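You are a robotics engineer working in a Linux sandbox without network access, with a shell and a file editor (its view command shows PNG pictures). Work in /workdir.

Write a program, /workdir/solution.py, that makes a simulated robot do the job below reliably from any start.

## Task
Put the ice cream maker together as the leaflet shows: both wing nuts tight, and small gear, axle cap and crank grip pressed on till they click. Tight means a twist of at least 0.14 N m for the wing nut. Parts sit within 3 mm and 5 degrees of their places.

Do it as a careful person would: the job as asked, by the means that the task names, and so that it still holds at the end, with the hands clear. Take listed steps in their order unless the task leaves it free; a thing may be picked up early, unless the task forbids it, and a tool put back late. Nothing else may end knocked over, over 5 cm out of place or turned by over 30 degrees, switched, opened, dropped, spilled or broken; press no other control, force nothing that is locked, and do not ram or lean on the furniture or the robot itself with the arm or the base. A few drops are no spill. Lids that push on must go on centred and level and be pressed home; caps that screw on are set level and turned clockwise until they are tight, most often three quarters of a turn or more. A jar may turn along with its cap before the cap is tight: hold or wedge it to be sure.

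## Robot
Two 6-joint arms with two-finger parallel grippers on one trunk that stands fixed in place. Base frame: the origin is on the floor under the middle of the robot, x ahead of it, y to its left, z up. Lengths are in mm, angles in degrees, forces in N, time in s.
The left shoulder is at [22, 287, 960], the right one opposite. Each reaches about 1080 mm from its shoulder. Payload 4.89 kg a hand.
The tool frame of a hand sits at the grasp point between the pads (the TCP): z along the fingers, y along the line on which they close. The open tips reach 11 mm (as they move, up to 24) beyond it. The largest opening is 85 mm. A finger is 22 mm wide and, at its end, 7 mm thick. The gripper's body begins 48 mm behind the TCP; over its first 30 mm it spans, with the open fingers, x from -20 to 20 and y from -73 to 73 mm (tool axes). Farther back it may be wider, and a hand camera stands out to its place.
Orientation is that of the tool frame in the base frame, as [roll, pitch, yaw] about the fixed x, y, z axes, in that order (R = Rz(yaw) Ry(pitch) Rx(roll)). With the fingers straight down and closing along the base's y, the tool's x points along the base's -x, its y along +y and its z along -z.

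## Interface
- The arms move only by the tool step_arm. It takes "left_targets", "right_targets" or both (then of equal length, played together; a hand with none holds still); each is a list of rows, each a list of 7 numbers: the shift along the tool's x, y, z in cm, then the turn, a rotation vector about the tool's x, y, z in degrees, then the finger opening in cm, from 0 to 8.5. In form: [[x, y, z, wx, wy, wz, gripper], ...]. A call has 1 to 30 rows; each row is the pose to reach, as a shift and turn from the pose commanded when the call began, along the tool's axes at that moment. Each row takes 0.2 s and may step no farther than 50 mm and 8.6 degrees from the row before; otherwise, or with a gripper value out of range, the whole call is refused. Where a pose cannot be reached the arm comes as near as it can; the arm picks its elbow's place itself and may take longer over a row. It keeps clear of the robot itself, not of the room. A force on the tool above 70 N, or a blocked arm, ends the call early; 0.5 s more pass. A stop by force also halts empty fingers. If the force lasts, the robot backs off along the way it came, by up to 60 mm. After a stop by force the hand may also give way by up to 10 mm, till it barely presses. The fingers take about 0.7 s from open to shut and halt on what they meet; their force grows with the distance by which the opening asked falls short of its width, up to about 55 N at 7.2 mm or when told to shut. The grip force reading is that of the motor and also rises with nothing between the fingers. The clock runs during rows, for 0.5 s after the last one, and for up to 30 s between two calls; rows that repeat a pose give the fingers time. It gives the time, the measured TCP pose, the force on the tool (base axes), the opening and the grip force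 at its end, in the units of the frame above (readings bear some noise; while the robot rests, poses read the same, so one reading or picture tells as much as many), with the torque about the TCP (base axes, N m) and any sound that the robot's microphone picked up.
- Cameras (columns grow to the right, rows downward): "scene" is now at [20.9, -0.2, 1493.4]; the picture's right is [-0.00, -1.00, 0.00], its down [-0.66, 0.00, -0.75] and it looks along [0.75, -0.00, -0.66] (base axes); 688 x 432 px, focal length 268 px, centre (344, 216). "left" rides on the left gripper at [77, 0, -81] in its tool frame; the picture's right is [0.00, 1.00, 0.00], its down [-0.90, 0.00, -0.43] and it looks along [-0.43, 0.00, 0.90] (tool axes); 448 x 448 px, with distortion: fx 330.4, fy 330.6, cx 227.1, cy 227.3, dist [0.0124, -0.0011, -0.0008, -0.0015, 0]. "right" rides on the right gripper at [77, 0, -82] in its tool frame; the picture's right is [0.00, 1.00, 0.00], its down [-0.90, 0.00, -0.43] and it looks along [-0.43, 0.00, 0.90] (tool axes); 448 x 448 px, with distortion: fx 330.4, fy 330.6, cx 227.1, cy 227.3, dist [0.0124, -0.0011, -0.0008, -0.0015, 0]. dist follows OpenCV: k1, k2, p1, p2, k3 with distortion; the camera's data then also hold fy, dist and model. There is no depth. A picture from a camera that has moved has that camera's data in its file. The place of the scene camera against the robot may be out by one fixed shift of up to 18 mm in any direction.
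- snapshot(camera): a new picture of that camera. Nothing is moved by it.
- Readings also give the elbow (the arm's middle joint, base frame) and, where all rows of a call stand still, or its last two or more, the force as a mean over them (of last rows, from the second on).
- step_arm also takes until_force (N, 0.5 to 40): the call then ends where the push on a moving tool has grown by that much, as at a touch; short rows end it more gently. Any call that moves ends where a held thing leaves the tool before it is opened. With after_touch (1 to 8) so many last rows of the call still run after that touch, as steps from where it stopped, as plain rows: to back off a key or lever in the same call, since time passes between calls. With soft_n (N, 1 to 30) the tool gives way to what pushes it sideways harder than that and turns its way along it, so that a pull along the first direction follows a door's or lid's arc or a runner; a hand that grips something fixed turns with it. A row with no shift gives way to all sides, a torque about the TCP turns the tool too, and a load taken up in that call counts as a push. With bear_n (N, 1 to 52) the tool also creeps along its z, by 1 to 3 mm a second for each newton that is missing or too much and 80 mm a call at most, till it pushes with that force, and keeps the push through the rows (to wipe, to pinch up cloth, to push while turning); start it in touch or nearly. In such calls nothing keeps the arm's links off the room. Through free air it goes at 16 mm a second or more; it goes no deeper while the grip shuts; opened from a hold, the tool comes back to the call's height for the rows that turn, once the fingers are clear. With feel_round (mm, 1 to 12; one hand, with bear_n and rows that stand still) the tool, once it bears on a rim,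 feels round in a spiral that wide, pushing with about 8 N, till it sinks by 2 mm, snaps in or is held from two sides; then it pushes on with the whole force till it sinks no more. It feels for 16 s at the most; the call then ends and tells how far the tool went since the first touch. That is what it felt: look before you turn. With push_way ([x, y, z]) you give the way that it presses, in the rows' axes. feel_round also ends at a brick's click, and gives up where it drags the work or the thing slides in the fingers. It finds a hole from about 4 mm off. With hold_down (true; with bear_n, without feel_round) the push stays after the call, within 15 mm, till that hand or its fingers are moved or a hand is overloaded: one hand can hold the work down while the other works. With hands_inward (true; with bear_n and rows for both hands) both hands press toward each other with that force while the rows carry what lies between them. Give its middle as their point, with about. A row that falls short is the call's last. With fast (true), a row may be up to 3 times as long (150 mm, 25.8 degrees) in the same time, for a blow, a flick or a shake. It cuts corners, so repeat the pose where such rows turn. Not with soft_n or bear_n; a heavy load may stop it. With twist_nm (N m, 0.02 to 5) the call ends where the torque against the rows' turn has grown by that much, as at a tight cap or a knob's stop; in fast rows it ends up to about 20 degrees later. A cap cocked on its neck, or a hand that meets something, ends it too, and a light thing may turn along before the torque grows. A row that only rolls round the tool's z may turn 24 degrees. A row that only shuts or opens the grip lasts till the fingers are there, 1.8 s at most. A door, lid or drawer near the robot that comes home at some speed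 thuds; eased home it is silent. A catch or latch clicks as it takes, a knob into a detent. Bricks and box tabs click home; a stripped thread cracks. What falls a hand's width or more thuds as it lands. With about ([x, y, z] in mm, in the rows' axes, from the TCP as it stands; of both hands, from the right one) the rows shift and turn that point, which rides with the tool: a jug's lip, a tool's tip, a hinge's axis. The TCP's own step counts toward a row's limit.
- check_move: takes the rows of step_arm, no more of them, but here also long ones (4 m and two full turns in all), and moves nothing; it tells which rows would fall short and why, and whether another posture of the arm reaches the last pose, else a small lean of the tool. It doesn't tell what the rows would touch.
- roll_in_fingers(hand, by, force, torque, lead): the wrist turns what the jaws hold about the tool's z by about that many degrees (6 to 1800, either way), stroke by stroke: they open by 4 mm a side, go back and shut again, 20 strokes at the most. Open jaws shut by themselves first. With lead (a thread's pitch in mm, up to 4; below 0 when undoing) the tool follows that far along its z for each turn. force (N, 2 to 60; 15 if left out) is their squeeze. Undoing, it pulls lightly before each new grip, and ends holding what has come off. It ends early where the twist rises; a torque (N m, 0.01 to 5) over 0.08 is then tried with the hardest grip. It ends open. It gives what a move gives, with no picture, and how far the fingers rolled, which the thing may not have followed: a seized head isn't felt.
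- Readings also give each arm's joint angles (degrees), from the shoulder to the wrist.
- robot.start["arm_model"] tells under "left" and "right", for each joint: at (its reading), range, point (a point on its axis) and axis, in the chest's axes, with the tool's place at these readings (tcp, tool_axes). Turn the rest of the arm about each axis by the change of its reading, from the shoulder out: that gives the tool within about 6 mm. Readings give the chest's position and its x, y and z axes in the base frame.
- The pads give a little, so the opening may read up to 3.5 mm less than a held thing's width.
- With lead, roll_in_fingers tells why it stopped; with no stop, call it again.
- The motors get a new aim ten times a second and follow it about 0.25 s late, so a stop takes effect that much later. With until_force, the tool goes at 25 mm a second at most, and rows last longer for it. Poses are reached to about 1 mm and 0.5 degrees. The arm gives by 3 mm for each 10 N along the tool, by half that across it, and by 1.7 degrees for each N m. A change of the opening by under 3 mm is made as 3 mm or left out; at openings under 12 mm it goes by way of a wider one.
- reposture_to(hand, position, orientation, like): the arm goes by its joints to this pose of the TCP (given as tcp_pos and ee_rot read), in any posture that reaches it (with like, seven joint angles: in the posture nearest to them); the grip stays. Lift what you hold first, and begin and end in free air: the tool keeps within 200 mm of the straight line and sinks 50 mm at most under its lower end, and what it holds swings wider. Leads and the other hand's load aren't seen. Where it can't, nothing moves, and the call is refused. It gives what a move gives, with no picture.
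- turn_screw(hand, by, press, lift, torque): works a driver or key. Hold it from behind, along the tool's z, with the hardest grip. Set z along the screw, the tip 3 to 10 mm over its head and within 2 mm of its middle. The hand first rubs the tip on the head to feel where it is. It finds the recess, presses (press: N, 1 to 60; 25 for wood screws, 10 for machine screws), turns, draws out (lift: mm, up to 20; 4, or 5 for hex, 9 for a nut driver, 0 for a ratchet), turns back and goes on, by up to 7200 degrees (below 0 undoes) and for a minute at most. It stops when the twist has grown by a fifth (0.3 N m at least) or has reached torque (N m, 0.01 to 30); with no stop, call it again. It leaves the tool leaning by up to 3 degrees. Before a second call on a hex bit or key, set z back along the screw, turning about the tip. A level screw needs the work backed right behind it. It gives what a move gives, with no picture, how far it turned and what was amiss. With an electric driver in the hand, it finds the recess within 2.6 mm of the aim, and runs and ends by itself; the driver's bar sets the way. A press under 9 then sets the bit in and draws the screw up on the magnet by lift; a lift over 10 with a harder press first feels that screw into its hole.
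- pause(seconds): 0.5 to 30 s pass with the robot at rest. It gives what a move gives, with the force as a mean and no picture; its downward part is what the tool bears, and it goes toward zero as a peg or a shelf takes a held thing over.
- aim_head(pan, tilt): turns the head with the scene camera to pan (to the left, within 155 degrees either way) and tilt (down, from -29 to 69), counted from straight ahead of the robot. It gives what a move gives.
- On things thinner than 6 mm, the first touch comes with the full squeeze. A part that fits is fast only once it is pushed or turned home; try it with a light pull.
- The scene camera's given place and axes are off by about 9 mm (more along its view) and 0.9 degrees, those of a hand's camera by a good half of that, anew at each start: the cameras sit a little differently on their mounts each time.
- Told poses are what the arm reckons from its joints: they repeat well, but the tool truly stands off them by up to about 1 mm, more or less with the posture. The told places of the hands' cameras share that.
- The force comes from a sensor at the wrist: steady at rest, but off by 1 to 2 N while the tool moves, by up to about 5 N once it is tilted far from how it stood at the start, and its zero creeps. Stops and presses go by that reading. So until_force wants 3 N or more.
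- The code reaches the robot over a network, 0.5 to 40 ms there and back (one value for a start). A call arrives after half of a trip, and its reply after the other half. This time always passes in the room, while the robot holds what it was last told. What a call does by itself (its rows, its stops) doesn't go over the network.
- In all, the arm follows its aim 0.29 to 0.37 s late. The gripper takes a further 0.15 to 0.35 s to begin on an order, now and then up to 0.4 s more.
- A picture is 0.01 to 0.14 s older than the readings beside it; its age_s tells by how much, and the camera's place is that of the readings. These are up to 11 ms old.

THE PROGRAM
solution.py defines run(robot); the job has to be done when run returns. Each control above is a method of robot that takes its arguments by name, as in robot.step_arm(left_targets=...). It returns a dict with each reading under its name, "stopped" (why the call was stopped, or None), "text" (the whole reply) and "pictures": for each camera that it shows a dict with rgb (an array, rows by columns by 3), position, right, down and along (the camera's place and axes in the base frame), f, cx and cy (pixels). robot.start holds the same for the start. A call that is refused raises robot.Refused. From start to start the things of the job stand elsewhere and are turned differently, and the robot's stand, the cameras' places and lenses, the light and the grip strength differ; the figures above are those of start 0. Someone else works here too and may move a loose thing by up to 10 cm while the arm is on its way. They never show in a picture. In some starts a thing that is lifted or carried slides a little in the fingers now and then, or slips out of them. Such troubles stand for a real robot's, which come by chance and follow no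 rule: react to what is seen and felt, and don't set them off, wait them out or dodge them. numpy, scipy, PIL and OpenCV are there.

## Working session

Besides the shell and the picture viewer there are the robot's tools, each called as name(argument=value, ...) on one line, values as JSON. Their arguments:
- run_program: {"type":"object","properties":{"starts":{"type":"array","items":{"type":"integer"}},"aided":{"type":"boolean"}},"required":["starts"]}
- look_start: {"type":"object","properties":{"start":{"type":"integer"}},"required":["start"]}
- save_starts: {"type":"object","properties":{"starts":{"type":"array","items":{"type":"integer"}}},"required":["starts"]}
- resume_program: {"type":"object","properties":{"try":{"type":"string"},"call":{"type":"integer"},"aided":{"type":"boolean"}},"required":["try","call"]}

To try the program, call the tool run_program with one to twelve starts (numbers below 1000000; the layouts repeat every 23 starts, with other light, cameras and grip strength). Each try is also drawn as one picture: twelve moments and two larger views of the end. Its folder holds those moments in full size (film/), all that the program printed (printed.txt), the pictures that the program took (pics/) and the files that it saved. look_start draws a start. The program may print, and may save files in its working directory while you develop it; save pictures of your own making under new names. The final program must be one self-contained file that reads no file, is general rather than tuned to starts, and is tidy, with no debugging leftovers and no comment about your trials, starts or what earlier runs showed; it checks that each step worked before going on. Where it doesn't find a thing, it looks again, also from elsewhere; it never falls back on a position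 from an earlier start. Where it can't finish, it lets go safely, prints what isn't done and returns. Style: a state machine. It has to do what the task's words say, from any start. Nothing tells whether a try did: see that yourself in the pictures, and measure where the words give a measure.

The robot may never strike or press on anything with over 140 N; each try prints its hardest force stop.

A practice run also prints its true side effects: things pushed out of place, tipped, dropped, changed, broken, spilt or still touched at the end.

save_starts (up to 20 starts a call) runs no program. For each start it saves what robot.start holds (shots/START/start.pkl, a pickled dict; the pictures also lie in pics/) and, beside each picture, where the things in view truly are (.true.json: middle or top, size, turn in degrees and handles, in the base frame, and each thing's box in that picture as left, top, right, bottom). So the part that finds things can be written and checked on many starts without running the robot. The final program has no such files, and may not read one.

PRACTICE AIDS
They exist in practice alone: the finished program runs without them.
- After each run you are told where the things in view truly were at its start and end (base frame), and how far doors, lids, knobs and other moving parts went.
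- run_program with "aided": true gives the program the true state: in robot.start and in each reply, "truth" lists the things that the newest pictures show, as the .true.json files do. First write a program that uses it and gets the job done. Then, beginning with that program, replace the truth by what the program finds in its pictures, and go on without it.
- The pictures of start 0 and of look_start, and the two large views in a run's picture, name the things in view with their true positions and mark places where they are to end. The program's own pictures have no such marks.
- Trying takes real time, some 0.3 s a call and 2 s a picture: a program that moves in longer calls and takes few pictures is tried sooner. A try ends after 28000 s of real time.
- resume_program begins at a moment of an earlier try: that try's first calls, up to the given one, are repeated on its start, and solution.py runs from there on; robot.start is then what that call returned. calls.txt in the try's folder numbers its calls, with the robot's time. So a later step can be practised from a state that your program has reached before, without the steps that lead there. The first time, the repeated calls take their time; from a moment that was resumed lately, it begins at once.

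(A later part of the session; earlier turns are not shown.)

```bash
cd /workdir && wc -l src/*.py && cat src/00_head.py src/05_dev.py src/10_geometry.py
```

```text
   16 src/00_head.py
    7 src/05_dev.py
  146 src/10_geometry.py
   73 src/20_shapes.py
   60 src/25_parts.py
  237 src/30_vision.py
  280 src/40_finding.py
  173 src/55_arms.py
   86 src/60_space.py
  176 src/70_planning.py
   95 src/80_handling.py
  422 src/90_assembly.py
   16 src/99_dev.py
 1787 total
"""Puts the ice cream maker together with two arms.

The hand cameras survey the table, calibrate themselves from these pictures and find the parts by
fitting models to their outlines. A state machine then takes the parts in the leaflet's order: it
looks closely, plans a grasp, stands the part up first where need be, lines it up by sight, feels it
into place, screws or presses it fast and checks the result. Lengths are in mm, angles in degrees.
"""
import itertools
from collections import namedtuple
from operator import itemgetter

import cv2
import numpy as np
from scipy.spatial.transform import Rotation

first = itemgetter(0)
LOG, NOTES, CALLS, TRUTH = [], [], [0, 0.0], {}  #DEV
def log(*a): LOG.append(' '.join(str(x.round(2) if isinstance(x, np.ndarray) else round(float(x), 2) if isinstance(x, float) else x) for x in a))  #DEV
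def show(p): return '%s tilt %.1f yaw %.1f' % (p[:3, 3].round(1), tilt_of(p), heading(p[:3, 0]))  #DEV
def describe(t): return '%s tilt %.1f yaw %.1f roll %.0f' % (t.middle.round(1), tilt_of(t.pose), heading(t.pose[:3, 0]), np.degrees(np.arcsin(t.pose[2, 0])))  #DEV
def note(tag, views, items): NOTES.append((len(LOG), tag, [(v.picture.get('n'), v.pose, v.tool, [(s.vertices.astype('f4'), s.faces.astype('i2'), p) for s, p in v.hand]) for v in views], [(s.vertices.astype('f4'), s.faces.astype('i2'), p) for s, p in items])); LOG[-1] += ' #%d' % (len(NOTES) - 1)  #DEV
def trace(a, r): h = 'left' if 'left_targets' in a else 'right'; LOG.append('    . %d [%s] %s n%d %s p%s F%s T%s w%s %s %s' % (CALLS[0], r['time'], h[0], len(a[h + '_targets']), {k: v for k, v in a.items() if 'targets' not in k} or '', r[h + '_tcp_pos'], r[h + '_wrist_force'], r[h + '_ft_torque'], r[h + '_width'], (r['stopped'] or '')[8:110], [l for l in r['text'].splitlines() if l.startswith('heard')] or ''))  #DEV
np.set_printoptions(suppress=True, linewidth=200)  #DEV
# ---------------------------------------------------------------- geometry

UP = np.array([0.0, 0.0, 1.0])


def unit(v):
    v = np.asarray(v, float)
    return v / np.maximum(np.linalg.norm(v, axis=-1, keepdims=True), 1e-12)


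def dot(a, b):
    return np.sum(a * b, axis=-1)


def turn(axis, degrees):
    """Rotation matrix about an axis."""
    return Rotation.from_rotvec(unit(axis) * degrees, degrees=True).as_matrix()


def rotvec(matrix):
    return Rotation.from_matrix(matrix).as_rotvec(degrees=True)


def angle_between(a, b):
    return np.degrees(np.arccos(np.clip(unit(a) @ unit(b), -1, 1)))


def swing(a, b):
    """The shortest rotation that takes direction a to direction b."""
    axis = np.cross(a, b)
    if np.linalg.norm(axis) < 1e-9:
        axis = np.cross(a, (0.3, 0.5, 0.8))
    return turn(axis, angle_between(a, b))


def heading(v):
    return np.degrees(np.arctan2(v[1], v[0]))


def wrap(degrees, period=360.0):
    return (degrees + period / 2) % period - period / 2


def frame(position=(0, 0, 0), rotation=np.eye(3)):
    pose = np.eye(4)
    pose[:3, :3], pose[:3, 3] = rotation, position
    return pose


def inverse(pose):
    return frame(-pose[:3, :3].T @ pose[:3, 3], pose[:3, :3].T)


def apply(pose, points):
    return np.asarray(points, float) @ pose[:3, :3].T + pose[:3, 3]


def shifted(pose, shift):
    return frame(pose[:3, 3] + shift, pose[:3, :3])


def turned(pose, rotation, about):
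    return frame(about + rotation @ (pose[:3, 3] - about), rotation @ pose[:3, :3])


def tilt_of(pose):
    return angle_between(pose[:3, 2], UP)


def circle(radius, count=24):
    a = np.arange(count) * 2 * np.pi / count
    return radius * np.c_[np.cos(a), np.sin(a)]


def loft(rings, closed=False):
    """Vertices and triangles of the skin over rings of equally many points."""
    rings = np.asarray(rings, float)
    count, n = rings.shape[:2]
    i, j = np.arange(n), (np.arange(n) + 1) % n
    faces = []
    for k in range(count if closed else count - 1):
        a, b = k * n, (k + 1) % count * n
        faces += [np.c_[a + i, a + j, b + j], np.c_[a + i, b + j, b + i]]
    vertices = rings.reshape(-1, 3)
    if not closed:
        low, top = np.full(n, len(vertices)), (count - 1) * n
        faces += [np.c_[low, j, i], np.c_[low + 1, top + i, top + j]]
        vertices = np.vstack([vertices, rings[0].mean(0), rings[-1].mean(0)])
    return vertices, np.vstack(faces)


def lathe(profile, at=(0, 0), closed=False, count=24):
    """A round solid from (radius, height) pairs that run up its outside."""
    return loft([np.c_[circle(r, count) + at, np.full(count, z)] for r, z in profile], closed)


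def rod(radius, low, high, at=(0, 0), count=16):
    return lathe([(radius, low), (radius, high)], at, count=count)


def prism(outline, low, high, hub=None):
    """A solid over a counter-clockwise outline that is star-shaped about the hub or its mean."""
    vertices, faces = loft([np.c_[outline, np.full(len(outline), z)] for z in (low, high)])
    if hub is not None:
        vertices[-2:, :2] = hub
    return vertices, faces


def box(x, y, z):
    (x0, x1), (y0, y1) = sorted(x), sorted(y)
    return prism([(x0, y0), (x1, y0), (x1, y1), (x0, y1)], *z)


def placed(solid, pose):
    return apply(pose, solid[0]), solid[1]


class Shape:
    """A union of solids, with the edges that can show as lines in a picture."""

    def __init__(self, *solids):
        starts = np.cumsum([0] + [len(v) for v, _ in solids])
        self.vertices = np.vstack([v for v, _ in solids])
        self.faces = np.vstack([f + s for (_, f), s in zip(solids, starts)])
        a, b, c = self.vertices[self.faces.T]
        self.normals = unit(np.cross(b - a, c - a))
        pairs = np.sort(np.vstack([self.faces[:, k] for k in ([0, 1], [1, 2], [2, 0])]), axis=1)
        order = np.lexsort(pairs.T)
        sides = (order % len(self.faces)).reshape(-1, 2)
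        bend = np.einsum('ij,ij->i', *self.normals[sides.T])
        bent = bend < 0.9999
        self.edges, self.sides, self.sharp = pairs[order[::2]][bent], sides[bent], bend[bent] < 0.72
        self.middle = (self.vertices.min(0) + self.vertices.max(0)) / 2
        self.radius = np.linalg.norm(self.vertices - self.middle, axis=1).max()

    def skin(self, count=None):
        """Points spread over the surface, by default one to each square millimetre."""
        a, b, c = self.vertices[self.faces.T]
        area = np.cumsum(np.linalg.norm(np.cross(b - a, c - a), axis=1) / 2)
        k = np.arange(count or int(area[-1])) + 0.5
        face = np.searchsorted(area, k * area[-1] / len(k))
        out, across = np.sqrt(k * 0.7548777 % 1)[:, None], (k * 0.5698403 % 1)[:, None]
        return a[face] + out * (b - a)[face] + out * across * (c - b)[face]

    def facing(self, eye):
        return np.einsum('ij,ij->i', self.normals, eye - self.vertices[self.faces[:, 0]]) > 0
```

```bash
cd /workdir && cat src/20_shapes.py src/25_parts.py
```

```text
# ---------------------------------------------------------------- the shapes of things
# Each stands as in the finished machine, its origin at its foot; the studs lie along y.

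STUD_Y, AXLE_X, PIN_X = 73.5, 57.0, 31.0
BOARD_HEIGHT, DASHER_STAND, TUB_STAND = 9.0, (-65, 170, 0), (50, 0, 0)
WING = [(5.6, 0.6), (11.9, 3.9), (16.4, 12.2), (15.5, 15.8), (12.9, 17.9), (8, 15.2), (4.8, 8.6)]


def tube(outside, bore, count=24):
    return lathe(outside + [(bore, outside[-1][1]), (bore, outside[0][1])], closed=True, count=count)


def post(radius, low, high, at=(0, 0)):
    return lathe([(radius, low), (radius, high - 1), (radius - 1, high)], at, count=16)


def cog(count, root, tip, widths, phase=0.0):
    flank = np.c_[np.linspace(root, tip, 3), widths]
    tooth = np.vstack([flank * (1, -1), flank[::-1]])
    return prism(np.vstack([tooth @ turn(UP, phase + 360 * k / count)[:2, :2].T for k in range(count)]), 0, 10)


def both_ends(*solids):
    return [*solids, *[placed(solid, frame(rotation=turn(UP, 180))) for solid in solids]]


def fingertip(width):
    """How far the fingers reach beyond the tool's point at an opening."""
    return 24 - 13 * ((width - 10) / 75) ** 2


def fingers(width):
    inner, tip = width / 2 - 0.6, fingertip(width) + 0.6
    side = [(inner, tip), (inner, -48), (inner + 30, -48), (inner + 15, tip - 36), (inner + 14.5, tip - 8),
            (inner + 8.5, tip)]
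    edgewise = np.array([[0, 0, 1], [1, 0, 0], [0, 1, 0]])
    return Shape(*both_ends(placed(prism(side, -11.8, 11.8), frame(rotation=edgewise))))


def pad(inner, outer):
    """A slab of a wide-open finger's pad, in the tool's frame."""
    corner = np.array([5.75, 5.3]) + circle(5.25, 16)[:5]
    face = np.vstack([(11, -26.9), corner, corner[::-1] * (-1, 1), (-11, -26.9)])
    return placed(prism(face, inner, outer), frame(rotation=turn((1, 0, 0), 90)))


PADS = Shape(*both_ends(pad(42.7, 44), pad(44, 49.3)))
PAD_BACKS = Shape(*both_ends(box((-7, 7), (44.2, 58), (-26.8, 2)), box((-10, 8.5), (44.2, 75), (-40, -26.7))))
BOARD = Shape(box((-150, 150), (-420, 420), (-BOARD_HEIGHT, -0.05)), box((-142, 142), (-412, 412), (-0.05, 0)))
HOLDERS = Shape(*[box((x - 12, x + 12), (y - 5.2, y + 5.2), (0, 8)) for x, y in ((50, -185), (50, -275), (107, -230))],
                *[box((-65 + a, -65 + 3.4 * a), (y - 5, y + 5), (0, 40)) for a in (-2.5, 2.5) for y in (138, 202)],
                rod(9, 0, 4, (-65, 170)), rod(4.8, 0, 9, (-30, 280)))
TUB = Shape(lathe([(71.6, 0), (78, 79), (69, 79), (63.5, 12)], count=48), tube([(47.5, 12), (47.5, 20)], 44.5, 48),
            *both_ends(box((-26.7, 26.7), (66.6, 82.3), (102.6, 107.5)), rod(3, 107.5, 130, (0, STUD_Y)),
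                       box((-11, 11), (68, 81), (79, 102.6))))
CAN = Shape(lathe([(42.3, 0), (42.6, 77), (39.9, 78.2), (41.3, 2)], count=48), tube([(8.3, 2), (8.3, 8)], 5.5))
DASHER = Shape(post(4.8, 0, 121), *[box((-2, 2), (-36.5, 36.5), z) for z in ((5, 14), (29.5, 38), (53, 61.5))],
               *both_ends(box((-2, 2), (28.5, 36.5), (5, 61.5))))
COVER = Shape(tube([(40, 0), (40, 5.3), (44.3, 5.3), (44.3, 7.1), (11.7, 11.5), (11.7, 21.5)], 5, 48))
BRIDGE = Shape(prism([(-14, -87.7), (14, -87.7), (14, -20), (64.8, -12.5), (69.8, -7.8), (69.8, 7.8), (64.8, 12.5),
                      (14, 20), (14, 87.7), (-14, 87.7)], 0, 8.7, (0, 0)),
               *both_ends(box((14, 26.7), (63, 87.7), (0, 8.7)), box((-26.7, -14), (63, 87.7), (0, 8.7)),
                          rod(3.3, 0, 8.7, (0, STUD_Y))),
               rod(8.2, 0, 8.7), post(4.7, 8.7, 39, (AXLE_X, 0)))
NUT = Shape(tube([(7, 0), (7, 8.4)], 3, 16),
            *both_ends(placed(prism(WING, -1.35, 1.35), frame(rotation=turn((1, 0, 0), 90)))))
BUSH = Shape(tube([(8, 0), (8, 7), (12, 7), (12, 17)], 5.1))
SPACER = Shape(tube([(12, 0), (12, 9)], 5.2))
GEAR = Shape(cog(10, 11.35, 17.75, (2.2, 2.1, 0.8)), rod(5, 0, 10))
WHEEL = Shape(cog(28, 38.4, 44.7, (2.73, 2.14, 0.75), 180 / 28), rod(5, 0, 10),
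              *[rod(6.7, 0, 10, at) for at in circle(24, 6)[1:]], post(3.9, 10, 30, (PIN_X, 0)))
CAP = Shape(lathe([(9.1, 0), (9.1, 12.5), (5.5, 15.5)]))
GRIP = Shape(lathe([(8.5, 0), (7.8, 8), (10.7, 21), (11.3, 27), (9.5, 33), (4.5, 36)]), rod(4, 0, 10))
# ---------------------------------------------------------------- the kinds of parts

# Colours as logarithms against the mat's: middle and spread of red - green, blue - green and green.
COLOURS = {
    'mat': ((0.0, 0.0, -0.1), (0.04, 0.04, 0.3)),
    'white': ((0.16, 0.11, 0.05), (0.04, 0.05, 0.28)),
    'dark': ((0.22, 0.04, -1.0), (0.07, 0.09, 0.4)),
    'wood': ((0.34, -0.1, 0.05), (0.05, 0.09, 0.13)),
    'tan': ((0.41, -0.26, -0.15), (0.04, 0.1, 0.17)),
    'yellow': ((0.28, -0.26, 0.08), (0.04, 0.13, 0.12)),
    'brass': ((0.33, -0.75, -0.35), (0.1, 0.28, 0.3)),
    'orange': ((0.9, -0.9, -1.1), (0.12, 0.4, 0.45)),
    'red': ((0.95, 0.08, -0.55), (0.3, 0.1, 0.5)),
    'teal': ((-0.45, 0.16, -0.1), (0.2, 0.06, 0.3)),
}

# A kind shows its colours best at level above the ground, and looks the same after a turn by period
# about its axis (0: after any turn). Its rests are the ways in which it can lie, as turns from standing.
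Kind = namedtuple('Kind', 'name shape colours level period rests')
STANDING, UPSIDE_DOWN = np.eye(3), turn((1, 0, 0), 180)


def lying(tilt, roll=0):
    return turn((1, 0, 0), tilt) @ turn(UP, roll)


KINDS = {kind.name: kind for kind in [
    Kind('tub', TUB, ['orange'], 50, 180, [STANDING]),
    Kind('can', CAN, ['white', 'dark'], 78, 0, [STANDING]),
    Kind('dasher', DASHER, ['white'], 40, 180, [STANDING]),
    Kind('cover', COVER, ['white'], 7, 0, [STANDING]),
    Kind('bridge', BRIDGE, ['teal'], 14, 360, [STANDING]),
    Kind('wheel', WHEEL, ['red'], 8, 360, [STANDING]),
    Kind('gear', GEAR, ['yellow', 'brass'], 8, 36, [STANDING]),
    Kind('bush', BUSH, ['yellow', 'brass'], 12, 0, [STANDING, UPSIDE_DOWN, lying(70), lying(90)]),
    Kind('spacer', SPACER, ['dark'], 8, 0, [STANDING, lying(90)]),
    Kind('cap', CAP, ['white'], 11, 0, [STANDING, lying(90)]),
    Kind('grip', GRIP, ['wood', 'tan'], 15, 0, [STANDING, lying(86)]),
    Kind('nut', NUT, ['yellow', 'brass'], 7, 180,
         [STANDING, lying(90), lying(90, 17), lying(90, -17), lying(121), lying(148)]),
]}

# The leaflet's steps. A part's seat is where its foot ends up in the tub's frame; before it is fastened
# it stands proud of that. On the way down it passes gates: each is the part that it has to be centred
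# on, and the height at which they meet. A press fit takes a force of up to press.
Step = namedtuple('Step', 'title name seat gates proud press', defaults=(0, 0))
STEPS = [
    Step('cream can', 'can', (0, 0, 12), [('tub', 20)]),
    Step('dasher', 'dasher', (0, 0, 15), [('can', 90), ('can', 20)]),
    Step('can cover', 'cover', (0, 0, 84), [('dasher', 136), ('can', 90)]),
    Step('gear bridge', 'bridge', (0, 0, 108), [('tub', 130)]),
    Step('left wing nut', 'nut', (0, STUD_Y, 117), [('bridge', 130)], 6),
    Step('right wing nut', 'nut', (0, -STUD_Y, 117), [('bridge', 130)], 6),
    Step('flanged bush', 'bush', (0, 0, 109.5), [('dasher', 136), ('bridge', 116.7)]),
    Step('wheel spacer', 'spacer', (AXLE_X, 0, 117), [('bridge', 147)]),
    Step('small gear', 'gear', (0, 0, 126), [('bridge', 136)], 1, 62),
    Step('crank wheel', 'wheel', (AXLE_X, 0, 126), [('bridge', 147), ('gear', 136)]),
    Step('axle cap', 'cap', (AXLE_X, 0, 137), [('bridge', 147)], 1, 54),
    Step('crank grip', 'grip', (AXLE_X + PIN_X, 0, 136), [('wheel', 156)], 3, 27),
]
```

```bash
cd /workdir && cat src/30_vision.py
```

```text
# ---------------------------------------------------------------- pictures and outline fitting

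def told_pose(picture):
    left, _, right = np.linalg.svd(np.c_[picture['right'], picture['down'], picture['along']])
    return frame(picture['position'], left @ right)


def look_up(image, pixels):
    return cv2.remap(image, pixels.astype(np.float32), None, cv2.INTER_LINEAR)


class View:
    """A picture with its camera's pose; blockers are (shape, pose) pairs that may hide things."""

    def __init__(self, picture, pose, tool=None, hand=()):
        self.picture, self.pose, self.tool, self.hand, self.blockers = picture, pose, tool, list(hand), list(hand)
        self.rgb, self.colours = np.asarray(picture['rgb'], np.float32), None
        self.focal = np.array([picture['f'], picture.get('fy', picture['f'])], float)
        self.centre = np.array([picture['cx'], picture['cy']], float)
        self.lens = np.array(picture.get('dist', np.zeros(5)), float)
        self.size = np.array(self.rgb.shape[1::-1])
        self.smooth = cv2.GaussianBlur(self.rgb, (0, 0), 0.6)
        level = self.smooth.mean(axis=2, keepdims=True) + 40
        dx, dy = (cv2.Scharr(self.smooth, -1, *order) / (32 * level) for order in ((1, 0), (0, 1)))
        lines = np.stack([dot(dx, dx), dot(dx, dy), dot(dy, dy)], -1)
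        self.lines = cv2.GaussianBlur(lines / (lines[..., :1] + lines[..., 2:] + 0.05 ** 2), (0, 0), 0.8)

    @property
    def eye(self):
        return self.pose[:3, 3]

    def project(self, points):
        """Pixels and depths of points in the base frame."""
        local = (np.asarray(points, float) - self.eye) @ self.pose[:3, :3]
        depth = np.maximum(local[..., 2], 1.0)
        x, y = local[..., 0] / depth, local[..., 1] / depth
        k1, k2, p1, p2, _ = self.lens
        near = x * x + y * y < 2
        r2 = near * (x * x + y * y)
        gain = 1 + r2 * (k1 + k2 * r2)
        u = x * gain + near * (2 * p1 * x * y + p2 * (r2 + 2 * x * x))
        v = y * gain + near * (2 * p2 * x * y + p1 * (r2 + 2 * y * y))
        return np.stack([u, v], -1) * self.focal + self.centre, depth

    def rays(self, pixels):
        """Directions through pixels, in the camera's axes."""
        matrix = np.array([[self.focal[0], 0, self.centre[0]], [0, self.focal[1], self.centre[1]], [0, 0, 1]])
        flat = cv2.undistortPoints(np.asarray(pixels, float).reshape(-1, 1, 2), matrix, self.lens)[:, 0]
        return np.c_[flat, np.ones(len(flat))]

    def on_level(self, pixels, height):
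        """Where the rays through pixels meet a level plane."""
        rays = self.rays(pixels) @ self.pose[:3, :3].T
        return self.eye + rays * ((height - self.eye[2]) / np.minimum(rays[:, 2], -1e-3))[:, None]

    def inside(self, pixels, margin=3):
        return np.all((pixels > margin) & (pixels < self.size - 1 - margin), axis=-1)

    def sample(self, pixels):
        return cv2.remap(self.smooth, pixels.astype(np.float32), None, cv2.INTER_CUBIC,
                         borderMode=cv2.BORDER_REPLICATE)

    def hidden(self, points, things):
        """Which points lie behind a face of the given (shape, pose) pairs."""
        rays = points - self.eye
        length = np.linalg.norm(rays, axis=1)
        rays = rays / length[:, None]
        covered = np.zeros(len(points), bool)
        for shape, pose in things:
            to_middle = apply(pose, shape.middle) - self.eye
            along = np.clip(rays @ to_middle, 0, length)
            close = np.linalg.norm(rays * along[:, None] - to_middle, axis=1) < shape.radius
            close = np.flatnonzero(close & ~covered)
            if len(close) == 0:
                continue
            eye = apply(inverse(pose), self.eye)
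            front = shape.facing(eye)
            a, b, c = shape.vertices[shape.faces[front].T] - eye
            local = rays[close] @ pose[:3, :3]
            ray, face = np.nonzero((local @ np.cross(a, b).T < 0) & (local @ np.cross(b, c).T < 0)
                                   & (local @ np.cross(c, a).T < 0))
            normal = shape.normals[front][face]
            reach = np.einsum('ij,ij->i', normal, a[face]) / np.einsum('ij,ij->i', normal, local[ray])
            covered[close[ray[reach < length[close[ray]] - 0.4]]] = True
        return covered

    def outline(self, shape, pose, count=160):
        """Points on the lines that a shape would show: places, pixels, normals in the picture."""
        front = shape.facing(apply(inverse(pose), self.eye))[shape.sides]
        lines = shape.edges[(front[:, 0] != front[:, 1]) | (shape.sharp & front[:, 0])]
        ends = apply(pose, shape.vertices)[lines]
        pixels, _ = self.project(ends)
        step = pixels[:, 1] - pixels[:, 0]
        length = np.clip(np.linalg.norm(step, axis=1), 1e-6, 500)
        total = np.cumsum(length)
        count = int(min(count, total[-1] / 1.5)) + 1
        spot = (np.arange(count) + 0.5) * total[-1] / count
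        line = np.searchsorted(total, spot)
        share = 1 - (total[line] - spot) / length[line]
        points = ends[line, 0] + share[:, None] * (ends[line, 1] - ends[line, 0])
        pixels, depth = self.project(points)
        keep = self.inside(pixels) & (depth > 20)
        keep[keep] = ~self.hidden(points[keep], [(shape, pose)] + self.blockers)
        return points[keep], pixels[keep], unit(step[line[keep]][:, ::-1] * (1, -1))

    def edge_profile(self, pixels, normals, reach):
        """Offsets along the normals, and how strongly a line runs across each offset."""
        offsets = np.arange(-2 * reach - 1, 2 * reach + 2) / 2
        spots = pixels[:, None] + offsets[:, None] * normals[:, None]
        side = normals[:, None, ::-1] * (0.8, -0.8)
        one, other = self.sample(spots + side), self.sample(spots - side)
        mean = (one + other) / 2
        across = np.linalg.norm(mean[:, 2:] - mean[:, :-2], axis=2)
        lengthwise = np.linalg.norm(one - other, axis=2)[:, 1:-1] / 1.6
        return offsets[1:-1], np.maximum(across - lengthwise, 0) / (mean[:, 1:-1].mean(axis=2) + 40)

    def edges_near(self, pixels, normals, reach):
        """For each outline point, the offset of the likeliest edge and its trust from 0 to 1."""
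        offsets, strength = self.edge_profile(pixels, normals, reach)
        before, here, after = strength[:, :-2], strength[:, 1:-1], strength[:, 2:]
        trust = (here >= before) * (here >= after) * here ** 2 / (here ** 2 + 0.07 ** 2)
        best = np.argmax(trust * here ** 0.3 * np.exp(-(offsets[1:-1] / reach) ** 2), axis=1)
        before, here, after, trust = (a[np.arange(len(best)), best] for a in (before, here, after, trust))
        nudge = 0.25 * (after - before) / np.maximum(2 * here - before - after, 1e-6)
        return offsets[1:-1][best] + np.clip(nudge, -0.25, 0.25), trust

    def gradient(self, points, normals):
        """How far each point's pixel goes along its normal for a shift of the point."""
        local = (points - self.eye) @ self.pose[:3, :3]
        slope = np.c_[normals, -np.einsum('ij,ij->i', normals, local[:, :2]) / local[:, 2]]
        return slope * (self.focal[0] / local[:, 2:]) @ self.pose[:3, :3].T


def nudged(pose, numbers, about):
    """A pose after a shift and a turn about a point, given as six numbers."""
    return shifted(turned(pose, Rotation.from_rotvec(numbers[3:], degrees=True).as_matrix(), about), numbers[:3])


def sightings(view, shape, pose, reach, count):
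    """Outline points, their offsets to the nearest edges, these edges' weights and the slopes."""
    points, pixels, normals = view.outline(shape, pose, count)
    if len(points) < 4:
        return np.zeros((0, 3)), np.zeros(0), np.zeros(0), np.zeros((0, 3))
    offsets, trust = view.edges_near(pixels, normals, reach)
    return points, offsets, trust * min(2, 80 / len(points)), view.gradient(points, normals)


def slopes(points, gradient, about):
    return np.c_[gradient, np.radians(np.cross(points - about, gradient))]


def robust_step(matrix, offsets, weights, stiffness, so_far, reach):
    """The least-squares step that heeds the edges that agree, against a spring to the first guess."""
    step = np.zeros(matrix.shape[1])
    for scale in np.geomspace(reach, reach / 4, 6):
        heed = weights / (1 + ((offsets - matrix @ step) / scale) ** 2)
        step = np.linalg.solve(matrix.T @ (matrix * heed[:, None]) + stiffness,
                               matrix.T @ (heed * offsets) - stiffness @ so_far)
    return step


def fit(shape, pose, views, play, reaches=(4, 3, 2, 2), axes=np.eye(3), count=160):
    """Fits a pose to the edges in views; play is how far it may shift and turn along the axes."""
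    basis = np.kron(np.eye(2), axes)
    stiffness, moved = basis @ np.diag(np.array(play, float) ** -2) @ basis.T, np.zeros(6)
    for reach in reaches:
        middle = apply(pose, shape.middle)
        seen = [sightings(view, shape, pose, reach, count) for view in views]
        points, offsets, weights, gradient = map(np.concatenate, zip(*seen))
        step = robust_step(slopes(points, gradient, middle), offsets, weights, stiffness, moved, reach)
        pose, moved = nudged(pose, step, middle), moved + step
    return pose


def agreement(shape, pose, views):
    """The share of a shape's lines that lie on edges in the views."""
    hits, count = 0.0, 12
    for view in views:
        points, pixels, normals = view.outline(shape, pose, 400)
        if len(points) > 3:
            offsets, trust = view.edges_near(pixels, normals, 2)
            hits, count = hits + trust @ np.exp(-offsets ** 2), count + len(points)
    return hits / count


def slide(shape, pose, views, shifts, count=60):
    """How well a shape's lines meet edges after each of many small shifts."""
    total, seen = np.zeros(len(shifts)), 8
    for view in views:
        points, pixels, normals = view.outline(shape, pose, count)
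        if len(points) < 4:
            continue
        xx, xy, yy = np.moveaxis(look_up(view.lines, view.project(points[:, None] + shifts)[0]), -1, 0)
        nx, ny = normals.T[..., None]
        total, seen = total + ((xx - yy) * (nx * nx - ny * ny) + 4 * xy * nx * ny).sum(axis=0), seen + len(points)
    return total / seen


def track(shape, pose, views, play, shifts, turned_poses=(), axes=np.eye(3)):
    """Refits a pose, and gives its agreement; one that is shifted or turned far must be clearly better."""
    slid = [(slide(shape, start, views, shifts), start) for start in (pose, *turned_poses)]
    slid = sorted(slid, key=lambda pair: -pair[0].max())[:3]
    near = fit(shape, pose, views, play, axes=axes, count=240)
    far = [fit(shape, shifted(start, shifts[np.argmax(scores)]), views, np.multiply(play, 4), axes=axes, count=240)
           for scores, start in slid]
    return max([(agreement(shape, near, views), near), *[(agreement(shape, one, views) - 0.06, one) for one in far]],
               key=first)


def spun(pose, axis, angles, about):
    return [turned(pose, turn(axis, angle), about) for angle in angles]


def lattice(reach, step):
    """Shifts in a grid; reach holds the extents along x, y and z."""
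    ticks = [np.arange(-(extent // step), extent // step + 1) * step for extent in reach]
    return np.stack(np.meshgrid(*ticks), -1).reshape(-1, 3).astype(float)


def calibrate(views):
    """How a camera truly sits against its told pose, from the open fingers in its pictures."""
    mounts = np.array([inverse(view.tool) @ told_pose(view.picture) for view in views])
    mount = frame(mounts[:, :3, 3].mean(axis=0), Rotation.from_matrix(mounts[:, :3, :3]).mean().as_matrix())
    still = View(dict(views[0].picture, rgb=16 * np.mean([np.sqrt(view.rgb) for view in views], axis=0)), mount)
    shifts = lattice((14, 14, 14), 1) * (1, 1, 2) @ mount[:3, :3].T
    scores = np.concatenate([slide(PADS, np.eye(4), [still], some, 100) for some in np.array_split(shifts, 8)])
    fits = []
    for roll, along in itertools.product((-0.8, 0, 0.8), (-4, -2, 0, 2, 4)):
        pads = turned(frame(shifts[np.argmax(scores)] + (0, 0, along)), turn(mount[:3, 2], roll), PADS.middle)
        for reach in (8, 6, 4, 3, 2):
            still.blockers = [(PAD_BACKS, pads)]
            pads = fit(PADS, pads, [still], (8, 8, 8, 0.7, 0.7, 0.7), (reach, reach), count=400)
        fits.append((agreement(PADS, pads, [still]), pads))
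    score, pads = max(fits, key=first)
    correction = inverse(mount) @ inverse(pads) @ mount
    log('calibrate', correction[:3, 3].round(1), rotvec(correction[:3, :3]).round(2), np.sort([f[0] for f in fits]).round(2))  #DEV
    return correction, score
```

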